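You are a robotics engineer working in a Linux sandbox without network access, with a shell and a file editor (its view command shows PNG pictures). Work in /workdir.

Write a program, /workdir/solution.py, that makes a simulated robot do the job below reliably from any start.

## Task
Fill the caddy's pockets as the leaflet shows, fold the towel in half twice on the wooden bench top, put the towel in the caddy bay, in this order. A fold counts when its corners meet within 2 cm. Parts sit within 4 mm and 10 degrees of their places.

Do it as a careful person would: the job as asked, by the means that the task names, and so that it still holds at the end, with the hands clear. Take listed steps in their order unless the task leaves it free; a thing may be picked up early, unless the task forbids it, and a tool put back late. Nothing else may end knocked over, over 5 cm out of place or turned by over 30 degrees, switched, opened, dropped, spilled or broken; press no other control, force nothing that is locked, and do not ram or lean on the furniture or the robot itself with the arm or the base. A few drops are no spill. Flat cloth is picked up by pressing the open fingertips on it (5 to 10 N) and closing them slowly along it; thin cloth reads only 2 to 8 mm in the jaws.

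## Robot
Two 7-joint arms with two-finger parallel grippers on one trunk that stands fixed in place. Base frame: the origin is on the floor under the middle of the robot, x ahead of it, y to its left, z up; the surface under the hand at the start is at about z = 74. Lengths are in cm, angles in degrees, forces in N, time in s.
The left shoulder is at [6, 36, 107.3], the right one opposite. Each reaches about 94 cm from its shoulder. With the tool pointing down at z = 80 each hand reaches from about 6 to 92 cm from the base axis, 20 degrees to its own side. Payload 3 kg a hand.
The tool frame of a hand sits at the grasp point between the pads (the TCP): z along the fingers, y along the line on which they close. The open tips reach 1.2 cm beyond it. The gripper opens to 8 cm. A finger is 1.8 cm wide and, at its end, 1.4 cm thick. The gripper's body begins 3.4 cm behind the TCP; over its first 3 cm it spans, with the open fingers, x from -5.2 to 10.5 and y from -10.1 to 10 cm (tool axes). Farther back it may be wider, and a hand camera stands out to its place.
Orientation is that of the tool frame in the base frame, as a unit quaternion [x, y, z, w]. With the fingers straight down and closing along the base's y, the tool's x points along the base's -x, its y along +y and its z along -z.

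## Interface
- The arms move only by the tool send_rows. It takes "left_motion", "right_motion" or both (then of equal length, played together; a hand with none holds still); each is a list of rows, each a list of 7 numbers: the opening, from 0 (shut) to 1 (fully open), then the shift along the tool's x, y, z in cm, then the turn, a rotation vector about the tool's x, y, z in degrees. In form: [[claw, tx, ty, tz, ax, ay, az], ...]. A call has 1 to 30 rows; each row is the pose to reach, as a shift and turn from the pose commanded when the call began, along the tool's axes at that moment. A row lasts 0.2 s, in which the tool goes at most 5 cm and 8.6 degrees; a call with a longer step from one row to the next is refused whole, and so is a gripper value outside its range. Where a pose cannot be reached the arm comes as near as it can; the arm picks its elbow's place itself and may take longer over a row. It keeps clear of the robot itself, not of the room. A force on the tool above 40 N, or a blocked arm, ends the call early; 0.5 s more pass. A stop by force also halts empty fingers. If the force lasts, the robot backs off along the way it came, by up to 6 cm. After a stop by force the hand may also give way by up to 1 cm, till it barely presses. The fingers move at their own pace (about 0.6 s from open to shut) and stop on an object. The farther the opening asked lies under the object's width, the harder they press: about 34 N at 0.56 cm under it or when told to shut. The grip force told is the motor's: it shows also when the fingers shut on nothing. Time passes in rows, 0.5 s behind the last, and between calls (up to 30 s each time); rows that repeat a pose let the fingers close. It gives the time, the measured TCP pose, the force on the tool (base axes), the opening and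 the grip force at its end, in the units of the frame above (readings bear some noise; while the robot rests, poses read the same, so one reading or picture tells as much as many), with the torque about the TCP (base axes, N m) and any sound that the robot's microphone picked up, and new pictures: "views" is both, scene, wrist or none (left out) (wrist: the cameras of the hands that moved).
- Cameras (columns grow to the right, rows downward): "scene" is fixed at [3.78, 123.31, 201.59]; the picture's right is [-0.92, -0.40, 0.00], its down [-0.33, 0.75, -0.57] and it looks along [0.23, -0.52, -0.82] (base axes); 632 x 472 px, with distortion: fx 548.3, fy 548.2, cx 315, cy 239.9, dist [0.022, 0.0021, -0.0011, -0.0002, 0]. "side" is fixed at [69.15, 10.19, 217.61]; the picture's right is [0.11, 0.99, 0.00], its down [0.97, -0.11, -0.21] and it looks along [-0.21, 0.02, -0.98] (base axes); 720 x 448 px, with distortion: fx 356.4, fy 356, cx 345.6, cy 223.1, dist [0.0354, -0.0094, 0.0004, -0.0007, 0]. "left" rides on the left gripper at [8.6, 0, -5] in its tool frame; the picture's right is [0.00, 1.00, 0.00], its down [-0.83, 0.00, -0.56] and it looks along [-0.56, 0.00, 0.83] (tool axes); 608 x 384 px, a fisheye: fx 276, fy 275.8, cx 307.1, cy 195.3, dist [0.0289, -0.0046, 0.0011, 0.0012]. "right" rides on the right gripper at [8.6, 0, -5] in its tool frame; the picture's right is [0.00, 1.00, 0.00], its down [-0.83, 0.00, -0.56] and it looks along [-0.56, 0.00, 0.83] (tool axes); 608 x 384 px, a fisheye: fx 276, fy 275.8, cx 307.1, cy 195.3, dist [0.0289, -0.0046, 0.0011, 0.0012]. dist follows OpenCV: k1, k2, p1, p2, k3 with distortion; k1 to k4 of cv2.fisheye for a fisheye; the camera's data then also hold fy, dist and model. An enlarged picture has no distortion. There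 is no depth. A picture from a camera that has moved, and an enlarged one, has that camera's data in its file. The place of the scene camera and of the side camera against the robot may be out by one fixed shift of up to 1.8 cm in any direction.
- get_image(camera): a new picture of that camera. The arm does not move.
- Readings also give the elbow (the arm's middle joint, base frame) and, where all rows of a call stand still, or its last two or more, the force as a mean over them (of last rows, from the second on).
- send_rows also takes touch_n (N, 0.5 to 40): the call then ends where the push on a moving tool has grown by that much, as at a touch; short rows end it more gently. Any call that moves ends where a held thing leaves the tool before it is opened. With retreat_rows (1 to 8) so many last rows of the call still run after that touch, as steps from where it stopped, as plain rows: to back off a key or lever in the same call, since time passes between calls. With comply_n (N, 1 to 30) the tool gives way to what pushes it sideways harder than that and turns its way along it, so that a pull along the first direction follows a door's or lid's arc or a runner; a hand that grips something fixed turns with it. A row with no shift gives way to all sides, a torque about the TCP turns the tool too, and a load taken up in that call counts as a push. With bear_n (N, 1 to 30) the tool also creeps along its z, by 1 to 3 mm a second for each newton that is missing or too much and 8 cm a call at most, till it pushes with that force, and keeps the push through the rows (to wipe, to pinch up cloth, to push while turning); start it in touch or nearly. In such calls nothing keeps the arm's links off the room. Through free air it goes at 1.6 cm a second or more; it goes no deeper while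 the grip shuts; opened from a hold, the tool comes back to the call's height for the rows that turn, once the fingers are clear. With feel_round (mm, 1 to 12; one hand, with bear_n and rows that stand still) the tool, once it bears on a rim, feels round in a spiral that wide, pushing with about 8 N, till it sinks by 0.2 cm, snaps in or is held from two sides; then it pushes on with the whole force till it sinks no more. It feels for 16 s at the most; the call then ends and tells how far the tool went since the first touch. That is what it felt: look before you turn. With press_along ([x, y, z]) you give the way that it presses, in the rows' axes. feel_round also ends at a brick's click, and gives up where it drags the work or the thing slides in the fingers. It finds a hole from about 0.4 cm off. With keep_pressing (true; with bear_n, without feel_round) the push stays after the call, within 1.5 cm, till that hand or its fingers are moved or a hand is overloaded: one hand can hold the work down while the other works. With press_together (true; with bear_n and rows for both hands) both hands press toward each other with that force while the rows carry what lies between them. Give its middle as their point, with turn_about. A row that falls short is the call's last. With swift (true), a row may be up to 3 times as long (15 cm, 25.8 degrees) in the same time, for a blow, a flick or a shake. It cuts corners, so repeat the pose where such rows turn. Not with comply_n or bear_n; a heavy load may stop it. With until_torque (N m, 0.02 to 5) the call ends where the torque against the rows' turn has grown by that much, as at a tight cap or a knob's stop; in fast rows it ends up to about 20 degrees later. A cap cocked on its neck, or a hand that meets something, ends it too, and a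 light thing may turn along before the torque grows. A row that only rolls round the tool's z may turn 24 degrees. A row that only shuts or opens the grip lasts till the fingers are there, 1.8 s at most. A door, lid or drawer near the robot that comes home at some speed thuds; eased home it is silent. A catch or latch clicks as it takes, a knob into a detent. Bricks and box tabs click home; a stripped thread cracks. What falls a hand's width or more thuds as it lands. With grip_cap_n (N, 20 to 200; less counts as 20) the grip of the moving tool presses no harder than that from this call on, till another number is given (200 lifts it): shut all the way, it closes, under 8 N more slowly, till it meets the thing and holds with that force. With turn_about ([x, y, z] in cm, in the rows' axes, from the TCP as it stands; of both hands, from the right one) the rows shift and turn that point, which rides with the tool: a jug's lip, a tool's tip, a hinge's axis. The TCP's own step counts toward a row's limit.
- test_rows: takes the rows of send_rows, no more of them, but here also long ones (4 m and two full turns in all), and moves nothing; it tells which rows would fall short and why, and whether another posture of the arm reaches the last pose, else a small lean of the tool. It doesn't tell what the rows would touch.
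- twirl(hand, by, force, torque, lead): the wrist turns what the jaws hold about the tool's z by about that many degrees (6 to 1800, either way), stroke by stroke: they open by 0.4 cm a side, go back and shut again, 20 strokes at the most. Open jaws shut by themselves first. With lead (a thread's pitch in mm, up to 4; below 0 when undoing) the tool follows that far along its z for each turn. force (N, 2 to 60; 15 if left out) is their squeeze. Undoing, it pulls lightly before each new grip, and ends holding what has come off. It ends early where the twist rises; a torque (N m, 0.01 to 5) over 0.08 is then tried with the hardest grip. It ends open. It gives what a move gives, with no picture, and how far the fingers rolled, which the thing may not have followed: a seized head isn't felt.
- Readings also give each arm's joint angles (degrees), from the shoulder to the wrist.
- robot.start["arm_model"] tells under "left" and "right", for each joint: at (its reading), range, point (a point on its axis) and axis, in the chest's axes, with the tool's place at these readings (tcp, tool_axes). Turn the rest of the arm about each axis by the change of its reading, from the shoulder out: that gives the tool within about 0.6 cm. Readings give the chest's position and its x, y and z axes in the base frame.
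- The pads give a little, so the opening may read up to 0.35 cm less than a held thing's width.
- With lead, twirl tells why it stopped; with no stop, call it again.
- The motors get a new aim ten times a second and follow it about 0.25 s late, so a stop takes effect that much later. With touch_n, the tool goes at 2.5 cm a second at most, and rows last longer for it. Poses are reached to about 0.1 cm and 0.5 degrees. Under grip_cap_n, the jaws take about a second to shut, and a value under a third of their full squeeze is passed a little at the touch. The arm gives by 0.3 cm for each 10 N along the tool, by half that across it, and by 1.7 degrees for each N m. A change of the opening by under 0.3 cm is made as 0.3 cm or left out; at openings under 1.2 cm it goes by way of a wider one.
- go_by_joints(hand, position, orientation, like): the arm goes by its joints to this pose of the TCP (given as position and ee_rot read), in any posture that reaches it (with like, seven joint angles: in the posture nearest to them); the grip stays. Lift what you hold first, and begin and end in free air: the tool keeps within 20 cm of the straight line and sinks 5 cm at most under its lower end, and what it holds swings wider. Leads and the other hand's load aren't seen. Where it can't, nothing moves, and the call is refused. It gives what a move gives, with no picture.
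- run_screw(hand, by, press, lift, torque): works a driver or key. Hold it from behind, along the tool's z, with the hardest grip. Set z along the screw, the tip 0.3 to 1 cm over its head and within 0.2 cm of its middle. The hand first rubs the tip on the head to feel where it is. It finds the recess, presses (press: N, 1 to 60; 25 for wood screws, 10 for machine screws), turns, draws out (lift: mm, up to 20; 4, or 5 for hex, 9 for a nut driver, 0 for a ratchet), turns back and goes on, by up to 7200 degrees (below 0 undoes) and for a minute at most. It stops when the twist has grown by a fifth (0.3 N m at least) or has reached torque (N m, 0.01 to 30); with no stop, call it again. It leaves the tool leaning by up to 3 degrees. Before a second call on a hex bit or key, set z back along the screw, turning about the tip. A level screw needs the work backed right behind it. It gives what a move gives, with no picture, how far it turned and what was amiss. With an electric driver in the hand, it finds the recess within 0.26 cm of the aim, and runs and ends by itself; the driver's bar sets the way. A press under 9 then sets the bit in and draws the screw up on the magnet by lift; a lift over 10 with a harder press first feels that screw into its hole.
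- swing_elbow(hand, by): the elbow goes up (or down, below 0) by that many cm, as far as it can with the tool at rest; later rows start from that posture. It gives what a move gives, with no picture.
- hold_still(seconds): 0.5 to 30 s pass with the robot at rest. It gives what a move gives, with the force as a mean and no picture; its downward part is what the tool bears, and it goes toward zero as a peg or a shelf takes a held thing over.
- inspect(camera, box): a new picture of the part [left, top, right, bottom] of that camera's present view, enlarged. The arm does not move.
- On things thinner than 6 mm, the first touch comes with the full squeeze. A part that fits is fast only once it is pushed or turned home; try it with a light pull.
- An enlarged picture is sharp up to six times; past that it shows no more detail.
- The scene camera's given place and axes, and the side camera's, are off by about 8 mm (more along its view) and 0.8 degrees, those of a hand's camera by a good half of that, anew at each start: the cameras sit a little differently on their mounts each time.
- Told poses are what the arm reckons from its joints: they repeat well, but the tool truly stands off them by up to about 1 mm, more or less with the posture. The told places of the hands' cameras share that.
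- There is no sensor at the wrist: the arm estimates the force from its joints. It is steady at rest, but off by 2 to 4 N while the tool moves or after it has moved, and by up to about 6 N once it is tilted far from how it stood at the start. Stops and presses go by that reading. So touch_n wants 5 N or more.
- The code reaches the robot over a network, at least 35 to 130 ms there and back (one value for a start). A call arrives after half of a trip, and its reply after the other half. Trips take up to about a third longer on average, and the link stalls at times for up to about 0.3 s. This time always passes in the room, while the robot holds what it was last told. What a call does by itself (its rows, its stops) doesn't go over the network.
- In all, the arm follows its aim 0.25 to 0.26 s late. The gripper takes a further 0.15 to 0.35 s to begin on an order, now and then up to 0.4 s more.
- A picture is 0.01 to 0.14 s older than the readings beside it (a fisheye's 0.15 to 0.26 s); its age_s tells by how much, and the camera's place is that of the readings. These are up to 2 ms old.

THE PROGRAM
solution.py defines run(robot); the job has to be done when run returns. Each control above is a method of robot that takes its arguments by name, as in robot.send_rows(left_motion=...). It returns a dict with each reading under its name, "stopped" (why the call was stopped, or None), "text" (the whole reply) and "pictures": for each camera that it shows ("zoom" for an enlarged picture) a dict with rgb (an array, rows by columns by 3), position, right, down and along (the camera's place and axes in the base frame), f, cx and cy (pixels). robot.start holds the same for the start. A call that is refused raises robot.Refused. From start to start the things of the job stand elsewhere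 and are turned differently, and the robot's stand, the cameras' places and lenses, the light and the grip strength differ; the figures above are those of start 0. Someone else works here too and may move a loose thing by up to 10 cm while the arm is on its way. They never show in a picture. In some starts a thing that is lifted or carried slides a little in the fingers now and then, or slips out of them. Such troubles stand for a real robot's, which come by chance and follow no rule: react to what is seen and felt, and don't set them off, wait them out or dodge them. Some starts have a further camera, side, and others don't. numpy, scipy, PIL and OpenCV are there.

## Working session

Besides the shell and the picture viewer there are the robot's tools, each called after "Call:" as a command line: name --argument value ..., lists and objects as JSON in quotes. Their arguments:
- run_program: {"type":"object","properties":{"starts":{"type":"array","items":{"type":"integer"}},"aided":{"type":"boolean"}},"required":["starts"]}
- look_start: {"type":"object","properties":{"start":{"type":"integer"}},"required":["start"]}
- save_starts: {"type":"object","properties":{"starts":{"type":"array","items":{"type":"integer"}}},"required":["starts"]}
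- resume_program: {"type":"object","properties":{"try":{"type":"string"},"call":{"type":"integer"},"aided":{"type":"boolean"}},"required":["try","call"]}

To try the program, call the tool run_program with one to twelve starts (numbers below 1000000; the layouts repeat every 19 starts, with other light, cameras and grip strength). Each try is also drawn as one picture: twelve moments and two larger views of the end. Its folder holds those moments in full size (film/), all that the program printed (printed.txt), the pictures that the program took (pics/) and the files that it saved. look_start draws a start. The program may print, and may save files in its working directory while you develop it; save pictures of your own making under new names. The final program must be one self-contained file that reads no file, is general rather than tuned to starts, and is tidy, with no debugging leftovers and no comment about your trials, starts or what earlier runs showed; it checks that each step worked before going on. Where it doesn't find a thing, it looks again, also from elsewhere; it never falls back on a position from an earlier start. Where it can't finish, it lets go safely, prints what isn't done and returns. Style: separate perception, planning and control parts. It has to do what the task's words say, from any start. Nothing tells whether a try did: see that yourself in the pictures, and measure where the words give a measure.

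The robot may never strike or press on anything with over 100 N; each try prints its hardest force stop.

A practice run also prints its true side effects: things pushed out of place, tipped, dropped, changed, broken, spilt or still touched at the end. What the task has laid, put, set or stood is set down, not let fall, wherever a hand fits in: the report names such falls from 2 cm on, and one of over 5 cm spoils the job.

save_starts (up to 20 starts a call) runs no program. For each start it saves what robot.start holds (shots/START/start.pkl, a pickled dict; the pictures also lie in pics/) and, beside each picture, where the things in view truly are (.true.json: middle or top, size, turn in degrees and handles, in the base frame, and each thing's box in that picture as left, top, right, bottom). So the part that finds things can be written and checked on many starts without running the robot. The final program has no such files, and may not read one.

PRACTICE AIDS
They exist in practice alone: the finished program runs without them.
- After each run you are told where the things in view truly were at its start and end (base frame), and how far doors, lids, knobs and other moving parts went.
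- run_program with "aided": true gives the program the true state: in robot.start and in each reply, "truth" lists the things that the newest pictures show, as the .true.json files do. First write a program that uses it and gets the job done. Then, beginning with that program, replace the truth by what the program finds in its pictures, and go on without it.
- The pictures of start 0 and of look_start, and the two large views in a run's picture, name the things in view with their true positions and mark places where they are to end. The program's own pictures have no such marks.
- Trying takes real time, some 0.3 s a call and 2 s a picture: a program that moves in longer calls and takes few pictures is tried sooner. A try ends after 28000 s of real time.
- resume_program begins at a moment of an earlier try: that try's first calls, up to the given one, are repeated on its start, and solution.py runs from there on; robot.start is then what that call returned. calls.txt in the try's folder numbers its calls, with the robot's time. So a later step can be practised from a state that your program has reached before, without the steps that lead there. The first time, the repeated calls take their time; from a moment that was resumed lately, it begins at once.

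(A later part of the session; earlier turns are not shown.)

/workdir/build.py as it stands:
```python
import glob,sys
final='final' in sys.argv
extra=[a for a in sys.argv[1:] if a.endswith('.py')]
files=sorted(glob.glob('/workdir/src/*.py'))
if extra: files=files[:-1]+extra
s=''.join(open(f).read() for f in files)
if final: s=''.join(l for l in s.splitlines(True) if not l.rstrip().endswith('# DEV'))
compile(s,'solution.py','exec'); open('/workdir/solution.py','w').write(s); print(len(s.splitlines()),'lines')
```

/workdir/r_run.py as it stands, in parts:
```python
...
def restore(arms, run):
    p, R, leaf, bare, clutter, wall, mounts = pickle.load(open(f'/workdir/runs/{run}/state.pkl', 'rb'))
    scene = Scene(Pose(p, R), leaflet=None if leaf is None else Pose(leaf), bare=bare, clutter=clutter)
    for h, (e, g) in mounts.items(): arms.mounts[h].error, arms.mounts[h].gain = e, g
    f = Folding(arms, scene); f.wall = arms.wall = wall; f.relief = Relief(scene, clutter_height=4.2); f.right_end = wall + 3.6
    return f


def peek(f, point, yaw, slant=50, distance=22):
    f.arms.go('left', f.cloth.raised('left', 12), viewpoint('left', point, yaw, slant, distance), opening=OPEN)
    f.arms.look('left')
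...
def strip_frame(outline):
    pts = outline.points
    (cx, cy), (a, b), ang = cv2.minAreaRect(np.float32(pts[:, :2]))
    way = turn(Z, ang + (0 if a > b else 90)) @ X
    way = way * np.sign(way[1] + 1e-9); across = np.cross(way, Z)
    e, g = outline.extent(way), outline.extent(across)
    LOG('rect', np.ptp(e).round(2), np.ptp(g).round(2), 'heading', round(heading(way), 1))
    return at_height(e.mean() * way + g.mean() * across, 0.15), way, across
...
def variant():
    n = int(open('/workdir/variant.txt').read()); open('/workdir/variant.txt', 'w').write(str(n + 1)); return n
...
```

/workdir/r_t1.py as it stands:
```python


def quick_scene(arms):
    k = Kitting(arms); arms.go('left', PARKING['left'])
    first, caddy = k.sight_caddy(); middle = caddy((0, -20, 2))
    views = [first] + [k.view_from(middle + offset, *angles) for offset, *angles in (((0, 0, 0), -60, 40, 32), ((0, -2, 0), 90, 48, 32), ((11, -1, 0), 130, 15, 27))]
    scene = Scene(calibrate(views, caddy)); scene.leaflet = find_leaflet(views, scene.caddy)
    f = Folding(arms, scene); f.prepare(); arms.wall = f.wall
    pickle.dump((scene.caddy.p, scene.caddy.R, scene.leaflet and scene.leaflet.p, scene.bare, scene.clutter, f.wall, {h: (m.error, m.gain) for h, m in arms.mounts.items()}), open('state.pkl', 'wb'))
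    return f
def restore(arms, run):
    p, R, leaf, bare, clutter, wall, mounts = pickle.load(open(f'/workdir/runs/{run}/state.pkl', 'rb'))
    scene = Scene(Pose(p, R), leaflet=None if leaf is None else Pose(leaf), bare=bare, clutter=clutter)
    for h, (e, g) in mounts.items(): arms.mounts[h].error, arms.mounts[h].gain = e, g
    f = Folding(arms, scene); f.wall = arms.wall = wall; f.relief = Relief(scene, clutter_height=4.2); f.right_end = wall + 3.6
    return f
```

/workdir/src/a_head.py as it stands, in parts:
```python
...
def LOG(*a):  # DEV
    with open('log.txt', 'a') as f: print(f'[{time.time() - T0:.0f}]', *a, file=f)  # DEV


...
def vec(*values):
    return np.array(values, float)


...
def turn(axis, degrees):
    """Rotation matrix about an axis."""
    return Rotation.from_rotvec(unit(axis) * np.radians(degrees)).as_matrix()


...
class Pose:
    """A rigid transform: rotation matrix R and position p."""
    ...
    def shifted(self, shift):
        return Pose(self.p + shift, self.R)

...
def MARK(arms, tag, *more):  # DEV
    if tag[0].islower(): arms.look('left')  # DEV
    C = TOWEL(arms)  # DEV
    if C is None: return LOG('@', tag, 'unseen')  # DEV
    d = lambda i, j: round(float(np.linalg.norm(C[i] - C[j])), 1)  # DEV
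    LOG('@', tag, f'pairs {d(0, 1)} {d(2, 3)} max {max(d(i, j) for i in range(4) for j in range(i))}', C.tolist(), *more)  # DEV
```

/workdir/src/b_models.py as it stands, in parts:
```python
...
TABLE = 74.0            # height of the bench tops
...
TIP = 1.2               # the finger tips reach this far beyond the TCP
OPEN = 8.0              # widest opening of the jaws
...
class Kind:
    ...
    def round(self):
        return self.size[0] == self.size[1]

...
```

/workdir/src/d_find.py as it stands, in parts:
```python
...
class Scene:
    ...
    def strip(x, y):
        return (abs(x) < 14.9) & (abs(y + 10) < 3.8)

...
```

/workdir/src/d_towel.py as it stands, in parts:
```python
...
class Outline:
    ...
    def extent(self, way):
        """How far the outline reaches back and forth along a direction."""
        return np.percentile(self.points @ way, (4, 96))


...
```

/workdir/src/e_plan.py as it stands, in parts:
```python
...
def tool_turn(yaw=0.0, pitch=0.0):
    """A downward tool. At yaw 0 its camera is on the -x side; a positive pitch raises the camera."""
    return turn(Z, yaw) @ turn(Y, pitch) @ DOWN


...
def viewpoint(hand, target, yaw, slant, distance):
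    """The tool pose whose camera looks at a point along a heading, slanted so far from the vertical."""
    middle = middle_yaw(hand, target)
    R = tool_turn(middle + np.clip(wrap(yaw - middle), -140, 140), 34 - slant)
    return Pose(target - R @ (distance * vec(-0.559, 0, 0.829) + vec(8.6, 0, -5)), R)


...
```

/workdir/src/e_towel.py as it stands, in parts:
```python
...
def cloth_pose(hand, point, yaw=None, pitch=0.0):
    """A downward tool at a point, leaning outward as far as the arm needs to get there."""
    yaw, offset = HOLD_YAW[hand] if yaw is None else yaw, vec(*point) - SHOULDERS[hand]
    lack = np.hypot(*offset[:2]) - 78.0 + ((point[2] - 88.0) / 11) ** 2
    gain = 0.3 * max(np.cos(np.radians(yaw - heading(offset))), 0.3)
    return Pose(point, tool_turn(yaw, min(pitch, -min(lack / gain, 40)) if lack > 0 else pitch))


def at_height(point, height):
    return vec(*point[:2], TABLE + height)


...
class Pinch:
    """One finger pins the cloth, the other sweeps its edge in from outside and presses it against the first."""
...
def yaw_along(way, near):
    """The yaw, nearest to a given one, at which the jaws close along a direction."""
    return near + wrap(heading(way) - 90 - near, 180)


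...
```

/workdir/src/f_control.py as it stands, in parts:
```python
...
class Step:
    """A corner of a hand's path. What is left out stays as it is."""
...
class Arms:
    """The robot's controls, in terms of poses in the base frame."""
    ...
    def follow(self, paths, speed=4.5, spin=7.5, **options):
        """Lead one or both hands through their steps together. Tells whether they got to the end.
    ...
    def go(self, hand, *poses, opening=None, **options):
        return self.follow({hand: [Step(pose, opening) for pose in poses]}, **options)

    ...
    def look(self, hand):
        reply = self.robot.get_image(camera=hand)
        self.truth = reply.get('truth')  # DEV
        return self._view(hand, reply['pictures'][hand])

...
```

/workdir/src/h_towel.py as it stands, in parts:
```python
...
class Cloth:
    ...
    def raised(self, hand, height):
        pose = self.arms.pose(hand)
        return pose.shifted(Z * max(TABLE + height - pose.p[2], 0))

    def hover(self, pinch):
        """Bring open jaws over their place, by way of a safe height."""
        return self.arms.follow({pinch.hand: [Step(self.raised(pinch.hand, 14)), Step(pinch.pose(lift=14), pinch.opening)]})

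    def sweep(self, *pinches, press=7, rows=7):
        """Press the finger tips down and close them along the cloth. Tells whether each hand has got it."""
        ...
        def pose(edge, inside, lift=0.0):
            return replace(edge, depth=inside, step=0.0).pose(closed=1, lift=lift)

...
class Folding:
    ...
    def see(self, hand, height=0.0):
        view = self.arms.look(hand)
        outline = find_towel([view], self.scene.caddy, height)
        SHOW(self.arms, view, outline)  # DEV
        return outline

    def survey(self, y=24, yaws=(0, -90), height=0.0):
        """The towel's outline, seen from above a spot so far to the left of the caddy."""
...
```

Call:
resume_program --try "050_start0" --call 92 --aided true

```text
start 0: the program ran to its end; ended at 227 s after 16 calls; force stops 0; side effects: none; picture: runs/052_start0/film.png
truly, at the start (base frame, cm): spare servo middle [42.7, -13.2, 77.2], turned -90.0 degrees; grease pot middle [53.1, -10.1, 77.6], turned -118.0 degrees; fuse case middle [38.1, -13.2, 77.3], turned -90.0 degrees; spare motor middle [47.7, -13.2, 78.5], turned -90.0 degrees; purple cell middle [62.9, -11.0, 78.6], turned -90.0 degrees; purple cell middle [62.9, -15.4, 78.6], turned -90.0 degrees; battery pack middle [54.4, -23.1, 75.0], turned -175.0 degrees; towel middle [50.5, 39.5, 76.1], its own corners [[55.9, 37.6, 74.1], [53.2, 50.4, 75.6], [51.2, 48.2, 74.1], [39.9, 30.4, 74.1]], 25% lying open; wooden bench top top [67.5, 37.0, 74.0], turned 90.0 degrees; caddy bay top [50.5, 13.0, 74.6], turned -90.0 degrees; processor module middle [57.1, -52.8, 76.4], turned -90.0 degrees; cube relay middle [62.7, -57.3, 76.9], turned -90.0 degrees; cube relay middle [62.7, -51.1, 76.9], turned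 -90.0 degrees; module board middle [65.5, -57.3, 75.0], turned -90.0 degrees; driver module middle [68.3, -57.3, 76.6], turned -90.0 degrees; driver module middle [68.3, -51.3, 76.6], turned -90.0 degrees
truly, at the end (base frame, cm): spare servo middle [42.7, -13.2, 77.2], turned -90.0 degrees; grease pot middle [53.1, -10.1, 77.6], turned -118.0 degrees; fuse case middle [38.1, -13.2, 77.3], turned -90.0 degrees; spare motor middle [47.7, -13.2, 78.5], turned -90.0 degrees; purple cell middle [62.9, -11.0, 78.6], turned -90.0 degrees; purple cell middle [62.9, -15.4, 78.6], turned -90.0 degrees; battery pack middle [54.4, -23.1, 75.0], turned -175.0 degrees; towel middle [44.2, 25.5, 76.3], its own corners [[35.9, 24.9, 74.1], [34.1, 25.8, 74.1], [34.8, 23.3, 74.1], [34.9, 26.0, 78.9]], 19% lying open; wooden bench top top [67.5, 37.0, 74.0], turned 90.0 degrees; caddy bay top [50.5, 13.0, 74.6], turned -90.0 degrees; pit caddy middle [50.5, 9.0, 75.5], turned -90.0 degrees; spares board middle [50.5, -13.2, 75.2], turned -90.0 degrees; pit kit leaflet middle [80.0, 23.4, 87.3], turned -94.0 degrees; processor module middle [57.1, -52.8, 76.4], turned -90.0 degrees
```

```bash
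cd /workdir; r=052; cut -c1-230 runs/${r}_start0/log.txt | grep -v '#'; ls runs/${r}_start0/pics | grep png| tr '\n' ' '; cat > crop.py <<'E'
import sys, cv2, numpy as np, glob
# crop.py run n_last cols [x0 y0 x1 y1 zoom]
fs=sorted(glob.glob(f'runs/{sys.argv[1]}/pics/*_left.png'))
sel=eval('fs['+sys.argv[2]+']') if ':' in sys.argv[2] else [fs[int(i)] for i in sys.argv[2].split(',')]
cols=int(sys.argv[3]); x0,y0,x1,y1=[int(v) for v in sys.argv[4:8]] or (150,90,500,300); z=float(sys.argv[8]) if len(sys.argv)>8 else 1.4
ims=[cv2.resize(cv2.imread(f)[y0:y1,x0:x1],None,fx=z,fy=z,interpolation=cv2.INTER_CUBIC) for f in sel]
while len(ims)%cols: ims.append(ims[0]*0)
cv2.imwrite('v/m.png',np.vstack([np.hstack(ims[i:i+cols]) for i in range(0,len(ims),cols)]))
E
python crop.py 052_start0 1,3,5,-1 2
```

```text
[80] rect 20.28 13.94 heading 86.8
[109] @ RAKED 1.2 pairs 2.3 6.4 max 6.4 [[37.1, 26.2, 74.1], [35.4, 27.7, 74.1], [35.6, 23.9, 74.1], [37.6, 29.4, 76.7]]
[143] @ RAKED 0.8 pairs 2.2 5.4 max 5.4 [[35.4, 25.3, 74.1], [33.7, 26.7, 74.1], [34.2, 23.4, 74.1], [34.6, 26.8, 78.3]]
[171] @ RAKED 0.55 pairs 2.0 5.5 max 5.5 [[35.9, 24.9, 74.1], [34.1, 25.8, 74.1], [34.8, 23.3, 74.1], [34.9, 26.0, 78.9]]
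120_left.png 122_left.png 127_left.png 132_left.png 137_left.png 139_left.png 
```

View /workdir/v/m.png

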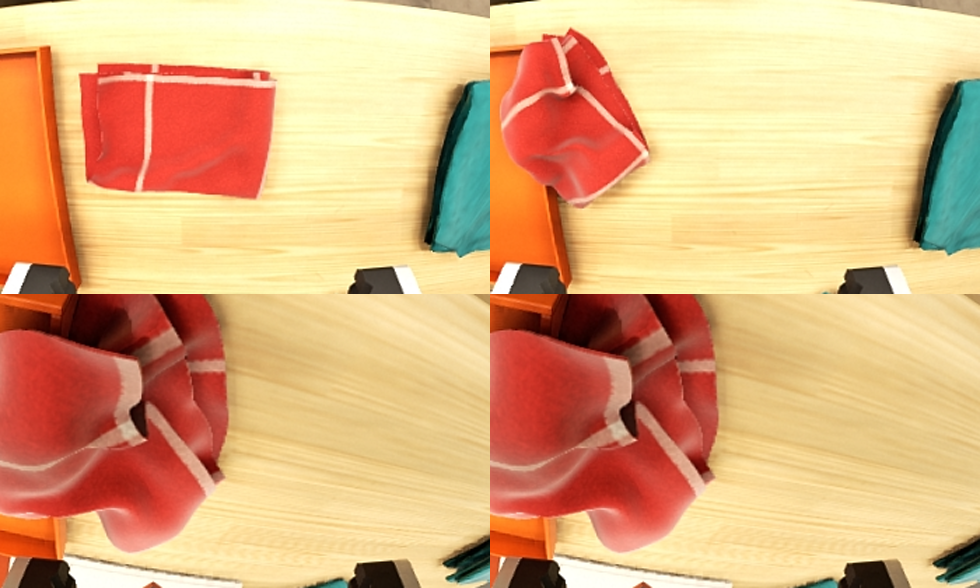

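```bash
cd /workdir; cat > r_x.py <<'E'
def run(robot):
    arms = Arms(robot); f = restore(arms, '038_start0'); cloth = f.cloth; arms.openings['left'] = 0
    try:
        v = [dict(h=4.5, dy=0.8, o=8), dict(h=7.5, dy=2.0, o=8), dict(h=2.4, dy=0.5, o=2.5)][variant()]; LOG(v)
        p = arms.pose('left'); q = Pose((p.p[0], p.p[1] + v['dy'], TABLE + v['h']), p.R)
        arms.go('left', q, speed=1.5); MARK(arms, 'held')
        arms.follow({'left': [Step(opening=v['o']), Step(rows=4)]}); MARK(arms, 'open')
        arms.go('left', q.shifted(8 * Z), speed=1.5)
        o = f.survey(18, yaws=(0,), height=0.4); c, way, across = strip_frame(o); MARK(arms, 'FOLD2')
        peek(f, c - 5 * way, 20, 55, 22)
    except Exception: LOG(__import__('traceback').format_exc())
E
echo 0 > variant.txt; cat r_t1.py r_d1.py r_x.py > r_run.py; python build.py r_run.py
```

```text
2336 lines
```

Call:
resume_program --try "050_start0" --call 88 --aided true

```text
start 0: the program ran to its end; ended at 189 s after 9 calls; force stops 0; side effects: none; picture: runs/053_start0/film.png
truly, at the start (base frame, cm): spare servo middle [42.7, -13.2, 77.2], turned -90.0 degrees; grease pot middle [53.1, -10.1, 77.6], turned -118.0 degrees; fuse case middle [38.1, -13.2, 77.3], turned -90.0 degrees; spare motor middle [47.7, -13.2, 78.5], turned -90.0 degrees; purple cell middle [62.9, -11.0, 78.6], turned -90.0 degrees; purple cell middle [62.9, -15.4, 78.6], turned -90.0 degrees; battery pack middle [54.4, -23.1, 75.0], turned -175.0 degrees; towel middle [50.5, 39.5, 76.1], its own corners [[55.9, 37.6, 74.1], [53.2, 50.4, 75.6], [51.2, 48.2, 74.1], [39.9, 30.4, 74.1]], 25% lying open; wooden bench top top [67.5, 37.0, 74.0], turned 90.0 degrees; caddy bay top [50.5, 13.0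, 74.6], turned -90.0 degrees; processor module middle [57.1, -52.8, 76.4], turned -90.0 degrees; cube relay middle [62.7, -57.3, 76.9], turned -90.0 degrees; cube relay middle [62.7, -51.1, 76.9], turned -90.0 degrees; module board middle [65.5, -57.3, 75.0], turned -90.0 degrees; driver module middle [68.3, -57.3, 76.6], turned -90.0 degrees; driver module middle [68.3, -51.3, 76.6], turned -90.0 degrees
truly, at the end (base frame, cm): spare servo middle [42.7, -13.2, 77.2], turned -90.0 degrees; grease pot middle [53.1, -10.1, 77.6], turned -118.0 degrees; fuse case middle [38.1, -13.2, 77.3], turned -90.0 degrees; spare motor middle [47.7, -13.2, 78.5], turned -90.0 degrees; purple cell middle [62.9, -11.0, 78.6], turned -90.0 degrees; purple cell middle [62.9, -15.4, 78.6], turned -90.0 degrees; battery pack middle [54.4, -23.1, 75.0], turned -175.0 degrees; towel middle [44.7, 39.0, 74.7], its own corners [[39.8, 29.2, 74.1], [37.7, 29.7, 74.2], [38.7, 37.1, 74.9], [39.1, 36.6, 74.8]], 25% lying open; wooden bench top top [67.5, 37.0, 74.0], turned 90.0 degrees; caddy bay top [50.5, 13.0, 74.6], turned -90.0 degrees; pit caddy middle [50.5, 9.0, 75.5], turned -90.0 degrees; spares board middle [50.5, -13.2, 75.2], turned -90.0 degrees; pit kit leaflet middle [80.0, 23.4, 87.3], turned -94.0 degrees; processor module middle [57.1, -52.8, 76.4], turned -90.0 degrees
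```

Call:
resume_program --try "050_start0" --call 88 --aided true

```text
start 0: the program ran to its end; ended at 189 s after 9 calls; force stops 0; side effects: none; picture: runs/054_start0/film.png
truly, at the start (base frame, cm): spare servo middle [42.7, -13.2, 77.2], turned -90.0 degrees; grease pot middle [53.1, -10.1, 77.6], turned -118.0 degrees; fuse case middle [38.1, -13.2, 77.3], turned -90.0 degrees; spare motor middle [47.7, -13.2, 78.5], turned -90.0 degrees; purple cell middle [62.9, -11.0, 78.6], turned -90.0 degrees; purple cell middle [62.9, -15.4, 78.6], turned -90.0 degrees; battery pack middle [54.4, -23.1, 75.0], turned -175.0 degrees; towel middle [50.5, 39.5, 76.1], its own corners [[55.9, 37.6, 74.1], [53.2, 50.4, 75.6], [51.2, 48.2, 74.1], [39.9, 30.4, 74.1]], 25% lying open; wooden bench top top [67.5, 37.0, 74.0], turned 90.0 degrees; caddy bay top [50.5, 13.0, 74.6], turned -90.0 degrees; processor module middle [57.1, -52.8, 76.4], turned -90.0 degrees; cube relay middle [62.7, -57.3, 76.9], turned -90.0 degrees; cube relay middle [62.7, -51.1, 76.9], turned -90.0 degrees; module board middle [65.5, -57.3, 75.0], turned -90.0 degrees; driver module middle [68.3, -57.3, 76.6], turned -90.0 degrees; driver module middle [68.3, -51.3, 76.6], turned -90.0 degrees
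truly, at the end (base frame, cm): spare servo middle [42.7, -13.2, 77.2], turned -90.0 degrees; grease pot middle [53.1, -10.1, 77.6], turned -118.0 degrees; fuse case middle [38.1, -13.2, 77.3], turned -90.0 degrees; spare motor middle [47.7, -13.2, 78.5], turned -90.0 degrees; purple cell middle [62.9, -11.0, 78.6], turned -90.0 degrees; purple cell middle [62.9, -15.4, 78.6], turned -90.0 degrees; battery pack middle [54.4, -23.1, 75.0], turned -175.0 degrees; towel middle [44.9, 39.1, 74.7], its own corners [[39.8, 29.2, 74.1], [37.7, 29.7, 74.2], [39.1, 38.1, 75.2], [39.9, 38.4, 74.8]], 25% lying open; wooden bench top top [67.5, 37.0, 74.0], turned 90.0 degrees; caddy bay top [50.5, 13.0, 74.6], turned -90.0 degrees; pit caddy middle [50.5, 9.0, 75.5], turned -90.0 degrees; spares board middle [50.5, -13.2, 75.2], turned -90.0 degrees; pit kit leaflet middle [80.0, 23.4, 87.3], turned -94.0 degrees; processor module middle [57.1, -52.8, 76.4], turned -90.0 degrees
```

Call:
resume_program --try "050_start0" --call 88 --aided true

```text
start 0: the program ran to its end; ended at 191 s after 9 calls; force stops 0; side effects: none; picture: runs/055_start0/film.png
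truly, at the start (base frame, cm): spare servo middle [42.7, -13.2, 77.2], turned -90.0 degrees; grease pot middle [53.1, -10.1, 77.6], turned -118.0 degrees; fuse case middle [38.1, -13.2, 77.3], turned -90.0 degrees; spare motor middle [47.7, -13.2, 78.5], turned -90.0 degrees; purple cell middle [62.9, -11.0, 78.6], turned -90.0 degrees; purple cell middle [62.9, -15.4, 78.6], turned -90.0 degrees; battery pack middle [54.4, -23.1, 75.0], turned -175.0 degrees; towel middle [50.5, 39.5, 76.1], its own corners [[55.9, 37.6, 74.1], [53.2, 50.4, 75.6], [51.2, 48.2, 74.1], [39.9, 30.4, 74.1]], 25% lying open; wooden bench top top [67.5, 37.0, 74.0], turned 90.0 degrees; caddy bay top [50.5, 13.0, 74.6], turned -90.0 degrees; processor module middle [57.1, -52.8, 76.4], turned -90.0 degrees; cube relay middle [62.7, -57.3, 76.9], turned -90.0 degrees; cube relay middle [62.7, -51.1, 76.9], turned -90.0 degrees; module board middle [65.5, -57.3, 75.0], turned -90.0 degrees; driver module middle [68.3, -57.3, 76.6], turned -90.0 degrees; driver module middle [68.3, -51.3, 76.6], turned -90.0 degrees
truly, at the end (base frame, cm): spare servo middle [42.7, -13.2, 77.2], turned -90.0 degrees; grease pot middle [53.1, -10.1, 77.6], turned -118.0 degrees; fuse case middle [38.1, -13.2, 77.3], turned -90.0 degrees; spare motor middle [47.7, -13.2, 78.5], turned -90.0 degrees; purple cell middle [62.9, -11.0, 78.6], turned -90.0 degrees; purple cell middle [62.9, -15.4, 78.6], turned -90.0 degrees; battery pack middle [54.4, -23.1, 75.0], turned -175.0 degrees; towel middle [44.7, 39.0, 74.7], its own corners [[39.8, 29.7, 74.1], [37.7, 30.2, 74.2], [38.6, 28.2, 74.1], [39.1, 32.1, 77.2]], 26% lying open; wooden bench top top [67.5, 37.0, 74.0], turned 90.0 degrees; caddy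 bay top [50.5, 13.0, 74.6], turned -90.0 degrees; pit caddy middle [50.5, 9.0, 75.5], turned -90.0 degrees; spares board middle [50.5, -13.2, 75.2], turned -90.0 degrees; pit kit leaflet middle [80.0, 23.4, 87.3], turned -94.0 degrees; processor module middle [57.1, -52.8, 76.4], turned -90.0 degrees
```

```bash
cd /workdir; for r in 053 054 055; do cut -c1-230 runs/${r}_start0/log.txt | grep -v '#'; done; cat > crop.py <<'E'
import sys, cv2, numpy as np, glob
# crop.py run[,run..] idx[,idx..] cols [x0 y0 x1 y1 zoom]
sel=[]
for r in sys.argv[1].split(','):
    fs=sorted(glob.glob(f'runs/{r if "_" in r else r+"_start0"}/pics/*_left.png')); sel+=[fs[int(i)] for i in sys.argv[2].split(',')]
cols=int(sys.argv[3]); x0,y0,x1,y1=[int(v) for v in sys.argv[4:8]] or (150,70,500,300); z=float(sys.argv[8]) if len(sys.argv)>8 else 1.3
ims=[cv2.resize(cv2.imread(f)[y0:y1,x0:x1],None,fx=z,fy=z,interpolation=cv2.INTER_CUBIC) for f in sel]
while len(ims)%cols: ims.append(ims[0]*0)
cv2.imwrite('v/m.png',np.vstack([np.hstack(ims[i:i+cols]) for i in range(0,len(ims),cols)]))
E
python crop.py 053,054,055 -3,-2,-1 3
```

```text
[70] {'h': 4.5, 'dy': 0.8, 'o': 8}
[77] @ held pairs 2.2 2.4 max 10.3 [[39.8, 29.2, 74.1], [37.7, 29.7, 74.2], [41.1, 38.8, 77.7], [40.0, 37.5, 76.0]]
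[87] @ open pairs 2.2 0.6 max 8.0 [[39.8, 29.2, 74.1], [37.7, 29.7, 74.2], [38.7, 37.1, 74.9], [39.1, 36.6, 74.8]]
[93] rect 18.7 14.03 heading 88.0
[93] @ FOLD2 pairs 2.2 0.6 max 8.0 [[39.8, 29.2, 74.1], [37.7, 29.7, 74.2], [38.7, 37.1, 74.9], [39.1, 36.6, 74.8]]
[20] {'h': 7.5, 'dy': 2.0, 'o': 8}
[29] @ held pairs 2.2 2.1 max 12.8 [[39.8, 29.2, 74.1], [37.7, 29.7, 74.2], [41.3, 40.1, 80.6], [40.1, 39.0, 79.3]]
[37] @ open pairs 2.2 0.9 max 9.2 [[39.8, 29.2, 74.1], [37.7, 29.7, 74.2], [39.1, 38.1, 75.2], [39.9, 38.4, 74.8]]
[45] rect 18.8 14.87 heading 90.0
[45] @ FOLD2 pairs 2.2 0.9 max 9.2 [[39.8, 29.2, 74.1], [37.7, 29.7, 74.2], [39.1, 38.1, 75.2], [39.9, 38.4, 74.8]]
[11] {'h': 2.4, 'dy': 0.5, 'o': 2.5}
[15] @ held pairs 2.2 1.3 max 8.5 [[39.9, 29.7, 74.1], [37.8, 30.3, 74.3], [40.4, 38.0, 75.7], [39.8, 37.2, 74.8]]
[22] @ open pairs 2.3 0.4 max 7.9 [[39.9, 29.7, 74.1], [37.7, 30.2, 74.2], [39.3, 37.5, 74.9], [39.6, 37.2, 74.8]]
[30] rect 20.04 13.82 heading 88.7
[30] @ FOLD2 pairs 2.2 5.0 max 5.0 [[39.8, 29.7, 74.1], [37.7, 30.2, 74.2], [38.6, 28.2, 74.1], [39.1, 32.1, 77.2]]
```

View /workdir/v/m.png

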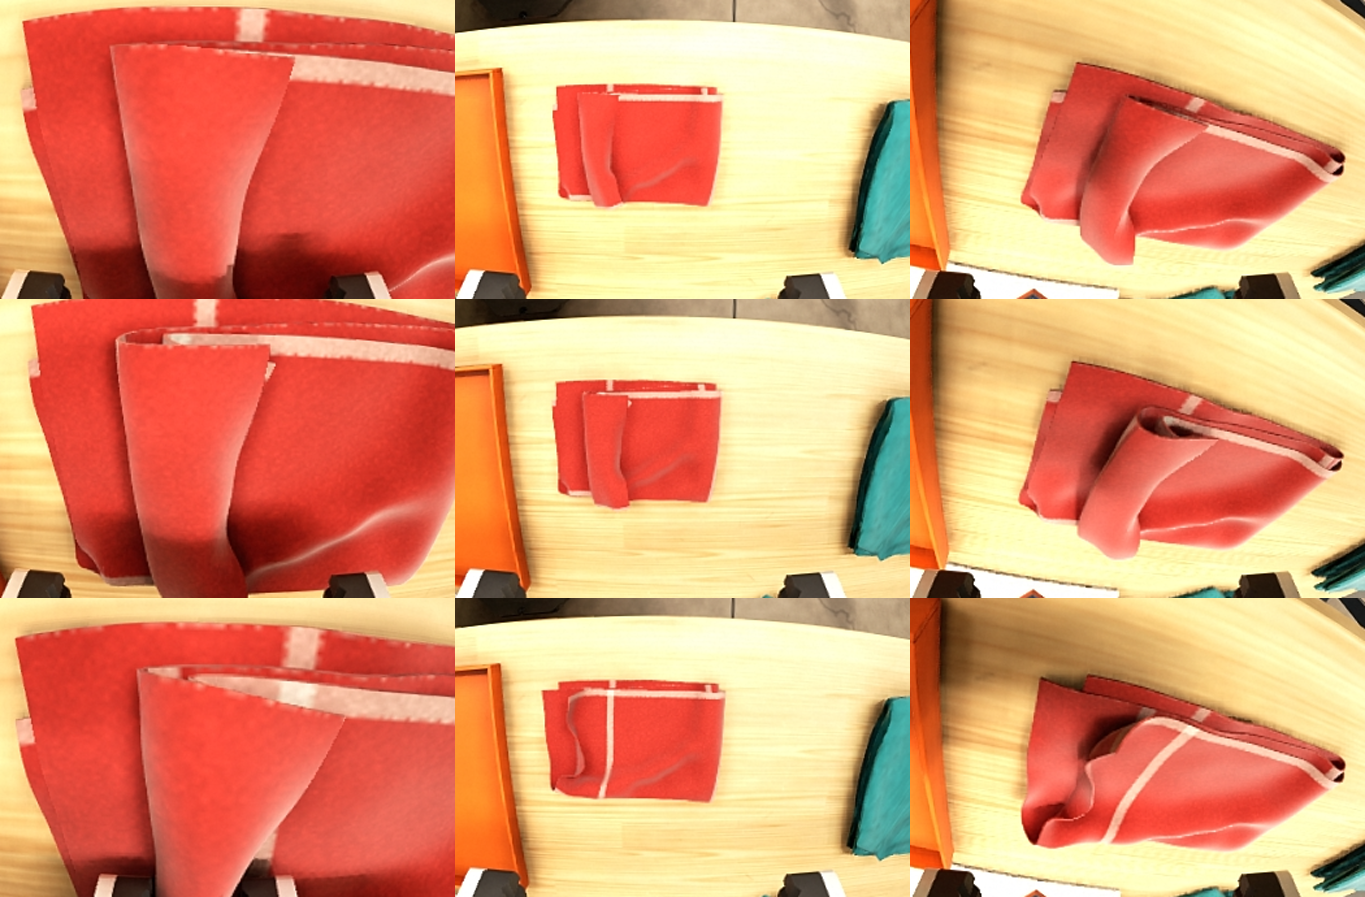

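```bash
cd /workdir; cat >> r_d1.py <<'E'
def fold2(f, sign=1, depth=5.4, step=0.35, pull=10, roll=45, tip=4.0, extra=0.0, back=7, rise=0.0, opening=7.0):
    """sign 1: the left end goes onto the right one."""
    arms, cloth = f.arms, f.cloth
    o = f.survey(yaws=(0,), height=0.2); MARK(arms, 'FOLD1')
    c, way, across = strip_frame(o); way = way * sign; half = np.ptp(o.extent(way)) / 2 + 0.1
    p = Pinch('left', c + half * way, way, yaw_along(way, 0), depth=depth, margin=1.0, step=step)
    if not (cloth.hover(p) and cloth.sweep(p, rows=8)): return False
    def at(point, tilt=0):
        R = turn(np.cross(-Z, way), tilt) @ tool_turn(p.yaw, 0)
        return Pose(point - TIP * R[:, 2], R)
    arms.go('left', at(at_height(c + (half - depth) * way, 6)), at(at_height(c + (half - depth + pull) * way, 6)), speed=2.5)
    r = 19.6 - depth; crease = at_height(c + (pull + 1.2) * way, 0.3)
    arc = lambda a, k=1: crease + k * r * (np.cos(np.radians(a)) * way + np.sin(np.radians(a)) * Z)
    arms.go('left', at(arc(45, .95)), at(arc(70, .92)), at(arc(95, .9)), speed=2.5)
    o = f.see('left', 0.1); MARK(arms, 'top')
    ends = sorted(o.corners, key=lambda k: k.tip @ way)[:2]
    target = np.mean([k.tip for k in ends], 0); LOG('target', target, ends)
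    crease = at_height(target + 19.6 * way, 0.3); r -= extra; last = 180 - np.degrees(np.arcsin((tip - 0.3) / r))
    end = at(arc(last), roll)
    arms.go('left', at(arc(125, .9), roll / 2), at(arc(148, .95), roll), end, speed=1.5, spin=5)
    MARK(arms, 'held 2', arms.pose('left').p)
    up = end.R[:, 1] * np.sign(end.R[2, 1]); wide = end.shifted(up * opening / 2)
    arms.follow({'left': [Step(wide, opening, rows=4), Step(rows=3)]}); MARK(arms, 'open')
    arms.go('left', wide.shifted(-back * way + rise * Z), speed=1.0); MARK(arms, 'back')
    arms.go('left', wide.shifted(-back * way + 10 * Z))
    o = f.survey(22, yaws=(0,), height=0.4); MARK(arms, 'FOLD2')
    c, way, across = strip_frame(o)
    peek(f, c - 5 * way * sign, 20 * sign, 55, 22)
    return o
E
cat > r_x.py <<'E'
def run(robot):
    arms = Arms(robot); f = restore(arms, '038_start0'); cloth = f.cloth
    try:
        v = [dict(tip=4.6, rise=2)][variant()]; LOG(v)
        fold2(f, **v)
    except Exception: LOG(__import__('traceback').format_exc())
E
echo 0 > variant.txt; cat r_t1.py r_d1.py r_x.py > r_run.py; python build.py r_run.py
```

```text
2360 lines
```

Call:
resume_program --try "041_start0" --call 77 --aided true

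```text
start 0: the program ran to its end; ended at 191 s after 21 calls; force stops 0; side effects: none; picture: runs/056_start0/film.png
truly, at the start (base frame, cm): spare servo middle [42.7, -13.2, 77.2], turned -90.0 degrees; grease pot middle [53.1, -10.1, 77.6], turned -118.0 degrees; fuse case middle [38.1, -13.2, 77.3], turned -90.0 degrees; spare motor middle [47.7, -13.2, 78.5], turned -90.0 degrees; purple cell middle [62.9, -11.0, 78.6], turned -90.0 degrees; purple cell middle [62.9, -15.4, 78.6], turned -90.0 degrees; battery pack middle [54.4, -23.1, 75.0], turned -175.0 degrees; towel middle [50.5, 39.5, 76.1], its own corners [[55.9, 37.6, 74.1], [53.2, 50.4, 75.6], [51.2, 48.2, 74.1], [39.9, 30.4, 74.1]], 25% lying open; wooden bench top top [67.5, 37.0, 74.0], turned 90.0 degrees; caddy bay top [50.5, 13.0, 74.6], turned -90.0 degrees; processor module middle [57.1, -52.8, 76.4], turned -90.0 degrees; cube relay middle [62.7, -57.3, 76.9], turned -90.0 degrees; cube relay middle [62.7, -51.1, 76.9], turned -90.0 degrees; module board middle [65.5, -57.3, 75.0], turned -90.0 degrees; driver module middle [68.3, -57.3, 76.6], turned -90.0 degrees; driver module middle [68.3, -51.3, 76.6], turned -90.0 degrees
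truly, at the end (base frame, cm): spare servo middle [42.7, -13.2, 77.2], turned -90.0 degrees; grease pot middle [53.1, -10.1, 77.6], turned -118.0 degrees; fuse case middle [38.1, -13.2, 77.3], turned -90.0 degrees; spare motor middle [47.7, -13.2, 78.5], turned -90.0 degrees; purple cell middle [62.9, -11.0, 78.6], turned -90.0 degrees; purple cell middle [62.9, -15.4, 78.6], turned -90.0 degrees; battery pack middle [54.4, -23.1, 75.0], turned -175.0 degrees; towel middle [44.8, 44.9, 74.7], its own corners [[39.9, 35.1, 74.1], [37.7, 35.7, 74.2], [39.7, 34.2, 75.0], [39.3, 36.7, 76.1]], 26% lying open; wooden bench top top [67.5, 37.0, 74.0], turned 90.0 degrees; caddy bay top [50.5, 13.0, 74.6], turned -90.0 degrees; spares board middle [50.5, -13.2, 75.2], turned -90.0 degrees; pit caddy middle [50.5, 9.0, 75.5], turned -90.0 degrees; folded team t-shirt middle [49.3, 78.1, 77.1], turned -91.0 degrees; processor module middle [57.1, -52.8, 76.4], turned -90.0 degrees; folded team t-shirt middle [49.8, 78.2, 75.0], turned -91.0 degrees; pit kit leaflet middle [80.0, 23.4, 87.3], turned -94.0 degrees
```

```bash
cd /workdir; for r in 056; do cut -c1-230 runs/${r}_start0/log.txt | grep -v '#'; done; python crop.py 056 -7,-6,-5,-4,-2,-1 3 100 20 550 340 1.1
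```

```text
[1] {'tip': 4.6, 'rise': 2}
[3] @ FOLD1 pairs 2.3 0.9 max 40.2 [[40.4, 24.8, 74.1], [38.2, 25.3, 74.2], [38.1, 64.9, 74.6], [38.1, 64.2, 74.1]]
[3] rect 39.03 13.76 heading 90.3
[20] sweep left [44.51 64.7 ] yaw 0 -> [44.46 59.35 75.4 ] w0.7
[42] @ top pairs 2.2 1.1 max 24.9 [[39.9, 35.1, 74.1], [37.8, 35.7, 74.2], [38.4, 55.4, 87.4], [38.6, 56.4, 86.9]]
[42] target [44.82 35.78 74.15] [(51.9,35.4 a85 s12/10), (37.8,36.2 a102 s20/5)]
[58] @ held 2 pairs 2.2 1.8 max 9.3 [[39.9, 35.1, 74.1], [37.8, 35.7, 74.2], [38.8, 41.4, 78.2], [39.1, 43.1, 78.8]] [44.87 40.98 79.41]
[69] @ open pairs 2.2 2.3 max 9.3 [[39.9, 35.1, 74.1], [37.8, 35.7, 74.2], [38.9, 41.4, 78.3], [39.1, 43.6, 77.8]]
[77] @ back pairs 2.3 2.8 max 2.8 [[39.9, 35.1, 74.1], [37.7, 35.7, 74.2], [39.7, 34.2, 75.0], [39.3, 36.7, 76.1]]
[83] @ FOLD2 pairs 2.3 2.8 max 2.8 [[39.9, 35.1, 74.1], [37.7, 35.7, 74.2], [39.7, 34.2, 75.0], [39.3, 36.7, 76.1]]
[83] rect 19.97 14.81 heading 94.1
```

View /workdir/v/m.png

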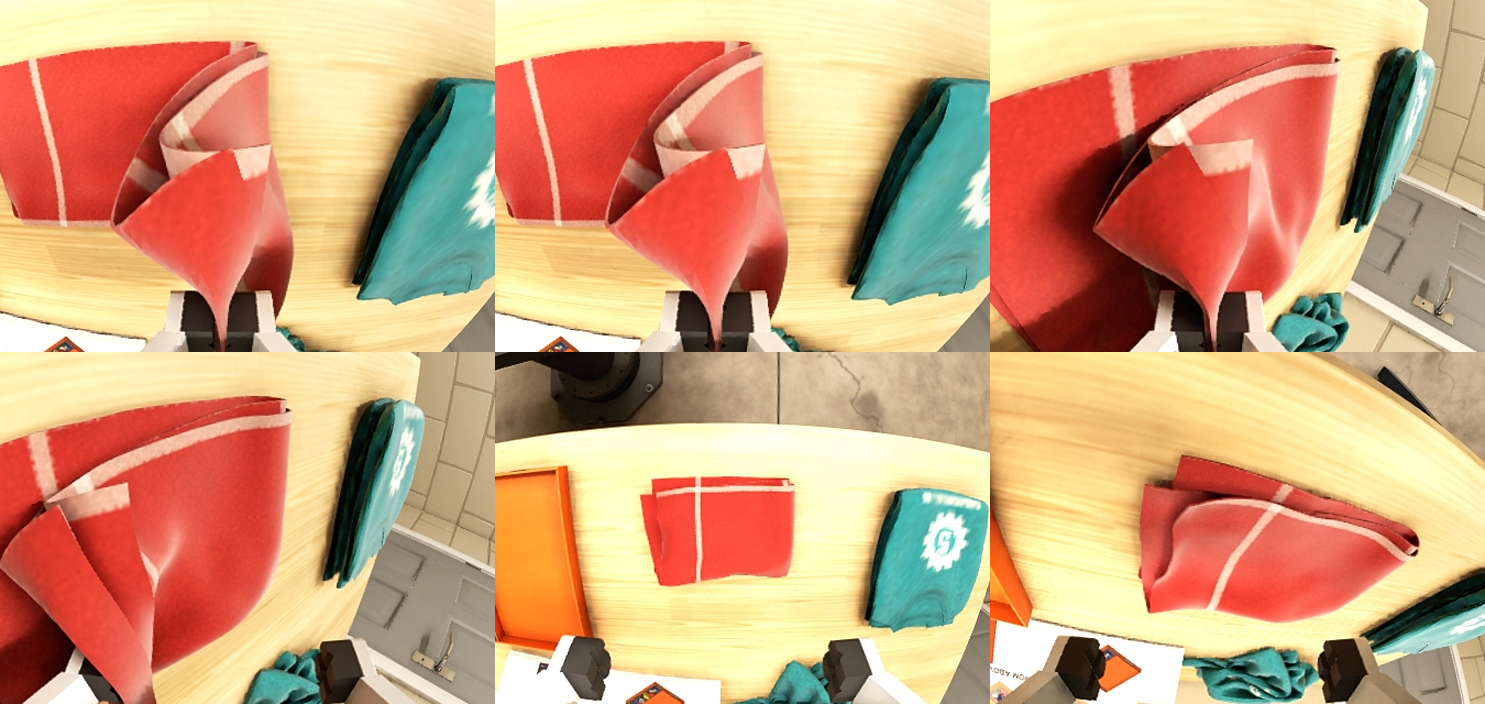

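```bash
cd /workdir; tail -3 runs/056_start0/calls.txt; cat >> r_d1.py <<'E'
def pat(f, point, yaw, opening=7.0, force=8):
    at = lambda h: cloth_pose('left', at_height(point, TIP + h), yaw)
    f.arms.go('left', f.cloth.raised('left', 10), at(9), at(3.5), opening=opening)
    f.arms.go('left', at(0.7), speed=0.7)
    f.arms.follow({'left': [Step(rows=6)]}, bear_n=force); MARK(f.arms, 'pressed', f.arms.pose('left').p)
    f.arms.go('left', at(2), at(7), speed=1.5); MARK(f.arms, 'patted')
def zoom(f, point, yaw, slant=62, distance=16):
    f.arms.go('left', f.cloth.raised('left', 12), viewpoint('left', point, yaw, slant, distance), opening=OPEN)
    f.arms.look('left')
E
cat > r_x.py <<'E'
def run(robot):
    arms = Arms(robot); f = restore(arms, '038_start0'); cloth = f.cloth
    try:
        zoom(f, vec(47, 36, 75), 80, 55, 18); zoom(f, vec(50, 38, 75), 110, 55, 18)
        pat(f, vec(45.3, 38.5, 74), -90, 7.5)
        zoom(f, vec(47, 36, 75), 80, 55, 18)
    except Exception: LOG(__import__('traceback').format_exc())
E
cat r_t1.py r_d1.py r_x.py > r_run.py; python build.py r_run.py
```

```text
96 187.8 s get_image
97 190.7 s send_rows
98 190.8 s get_image
2370 lines
```

Call:
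resume_program --try "056_start0" --call 96 --aided true

```text
start 0: the program ran to its end; ended at 215 s after 13 calls; force stops 0; side effects: none; picture: runs/057_start0/film.png
truly, at the start (base frame, cm): spare servo middle [42.7, -13.2, 77.2], turned -90.0 degrees; grease pot middle [53.1, -10.1, 77.6], turned -118.0 degrees; fuse case middle [38.1, -13.2, 77.3], turned -90.0 degrees; spare motor middle [47.7, -13.2, 78.5], turned -90.0 degrees; purple cell middle [62.9, -11.0, 78.6], turned -90.0 degrees; purple cell middle [62.9, -15.4, 78.6], turned -90.0 degrees; battery pack middle [54.4, -23.1, 75.0], turned -175.0 degrees; towel middle [50.5, 39.5, 76.1], its own corners [[55.9, 37.6, 74.1], [53.2, 50.4, 75.6], [51.2, 48.2, 74.1], [39.9, 30.4, 74.1]], 25% lying open; wooden bench top top [67.5, 37.0, 74.0], turned 90.0 degrees; caddy bay top [50.5, 13.0, 74.6], turned -90.0 degrees; processor module middle [57.1, -52.8, 76.4], turned -90.0 degrees; cube relay middle [62.7, -57.3, 76.9], turned -90.0 degrees; cube relay middle [62.7, -51.1, 76.9], turned -90.0 degrees; module board middle [65.5, -57.3, 75.0], turned -90.0 degrees; driver module middle [68.3, -57.3, 76.6], turned -90.0 degrees; driver module middle [68.3, -51.3, 76.6], turned -90.0 degrees
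truly, at the end (base frame, cm): spare servo middle [42.7, -13.2, 77.2], turned -90.0 degrees; grease pot middle [53.1, -10.1, 77.6], turned -118.0 degrees; fuse case middle [38.1, -13.2, 77.3], turned -90.0 degrees; spare motor middle [47.7, -13.2, 78.5], turned -90.0 degrees; purple cell middle [62.9, -11.0, 78.6], turned -90.0 degrees; purple cell middle [62.9, -15.4, 78.6], turned -90.0 degrees; battery pack middle [54.4, -23.1, 75.0], turned -175.0 degrees; towel middle [45.0, 44.8, 74.6], its own corners [[40.2, 35.0, 74.1], [38.0, 35.5, 74.2], [40.1, 33.9, 74.5], [39.4, 36.5, 75.8]], 26% lying open; wooden bench top top [67.5, 37.0, 74.0], turned 90.0 degrees; caddy bay top [50.5, 13.0, 74.6], turned -90.0 degrees; pit caddy middle [50.5, 9.0, 75.5], turned -90.0 degrees; spares board middle [50.5, -13.2, 75.2], turned -90.0 degrees; pit kit leaflet middle [80.0, 23.4, 87.3], turned -94.0 degrees; processor module middle [57.1, -52.8, 76.4], turned -90.0 degrees; team t-shirt middle [78.5, 60.8, 76.6], its own corners (two of the hem, then the upper outer ends) [[84.0, 63.1, 74.6], [81.4, 58.5, 74.2], [77.6, 64.2, 74.1], [78.6, 46.2, 74.7]], the middle of its top edge [74.5, 57.0, 74.2], 20% lying open
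```

```bash
cd /workdir; for r in 057; do cut -c1-230 runs/${r}_start0/log.txt | grep -v '#'; done; python crop.py 057 0,1,2,-1 2 50 20 560 340 1.4
```

```text
[91] @ pressed pairs 2.2 2.5 max 2.7 [[40.2, 35.1, 74.1], [38.1, 35.6, 74.3], [40.2, 34.0, 74.6], [39.3, 36.3, 74.7]] [45.4  38.44 75.72]
[96] @ patted pairs 2.3 3.0 max 3.0 [[40.2, 35.0, 74.1], [38.0, 35.5, 74.2], [40.1, 33.9, 74.5], [39.4, 36.5, 75.8]]
```

View /workdir/v/m.png

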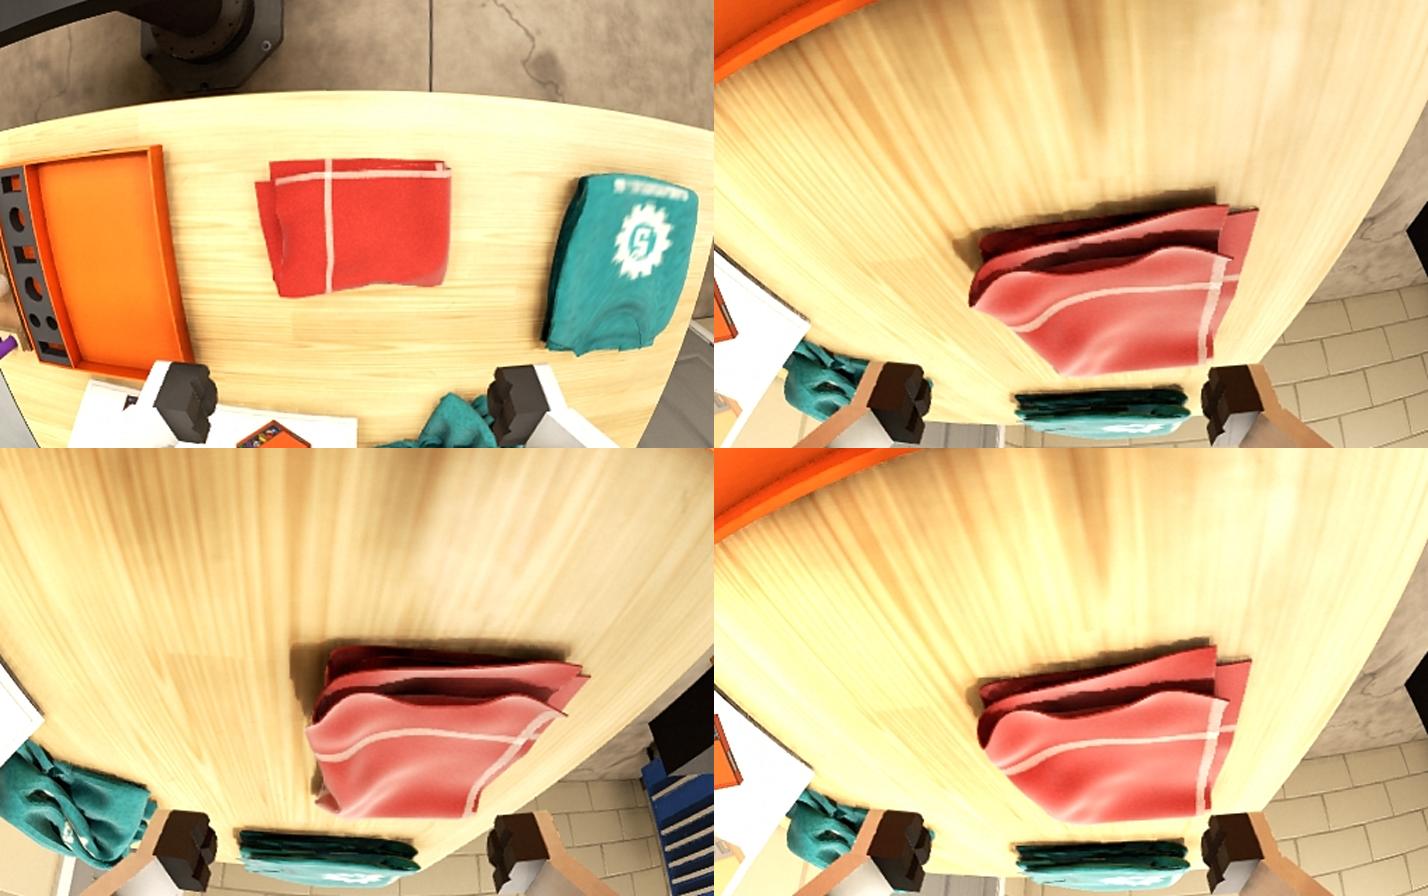

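```bash
cd /workdir; python - <<'E'
import re,glob,numpy as np,itertools
R=[]
for f in sorted(glob.glob('runs/0*/log.txt')):
    for l in open(f):
        m=re.search(r'\[\[[-\d.]+, [-\d.]+, [-\d.]+\](, \[[-\d.]+, [-\d.]+, [-\d.]+\]){3}\]',l)
        if m: R.append((f[5:17],np.array(eval(m.group(0)))))
print(len(R))
for i,j in itertools.combinations(range(4),2):
    d=sorted({(round(float(np.linalg.norm(c[i]-c[j])),1),f) for f,c in R},reverse=True)[:9]
    print(i+1,j+1,' '.join(f'{a}({f[:3]}.{f[9:].strip("/lo")})' for a,f in d))
E
```

```text
1008
1 2 27.3(038.10) 26.0(041.0) 26.0(040.0) 26.0(039.0) 26.0(038.0) 25.8(034.0) 25.7(034.0) 25.6(007.1) 25.5(008.1)
1 3 47.2(038.4) 47.1(038.10) 46.6(041.0) 46.6(040.0) 46.6(039.0) 46.6(038.0) 45.7(035.0) 45.2(037.1) 45.2(035.0)
1 4 40.0(038.4) 39.5(056.0) 39.5(051.0) 39.5(050.0) 39.5(049.0) 39.5(048.0) 39.5(047.0) 39.5(046.0) 39.5(045.0)
2 3 39.8(026.1) 39.7(041.0) 39.7(040.0) 39.6(056.0) 39.6(051.0) 39.6(050.0) 39.6(049.0) 39.6(048.0) 39.6(047.0)
2 4 45.9(034.14) 45.5(034.4) 44.9(034.4) 44.9(034.14) 44.2(034.14) 44.1(038.1) 43.9(038.4) 43.7(038.4) 43.7(034.14)
3 4 27.6(034.4) 27.5(034.4) 26.9(038.14) 26.4(038.4) 26.4(035.0) 26.4(011.1) 26.3(035.0) 26.2(035.0) 26.1(035.0)
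```

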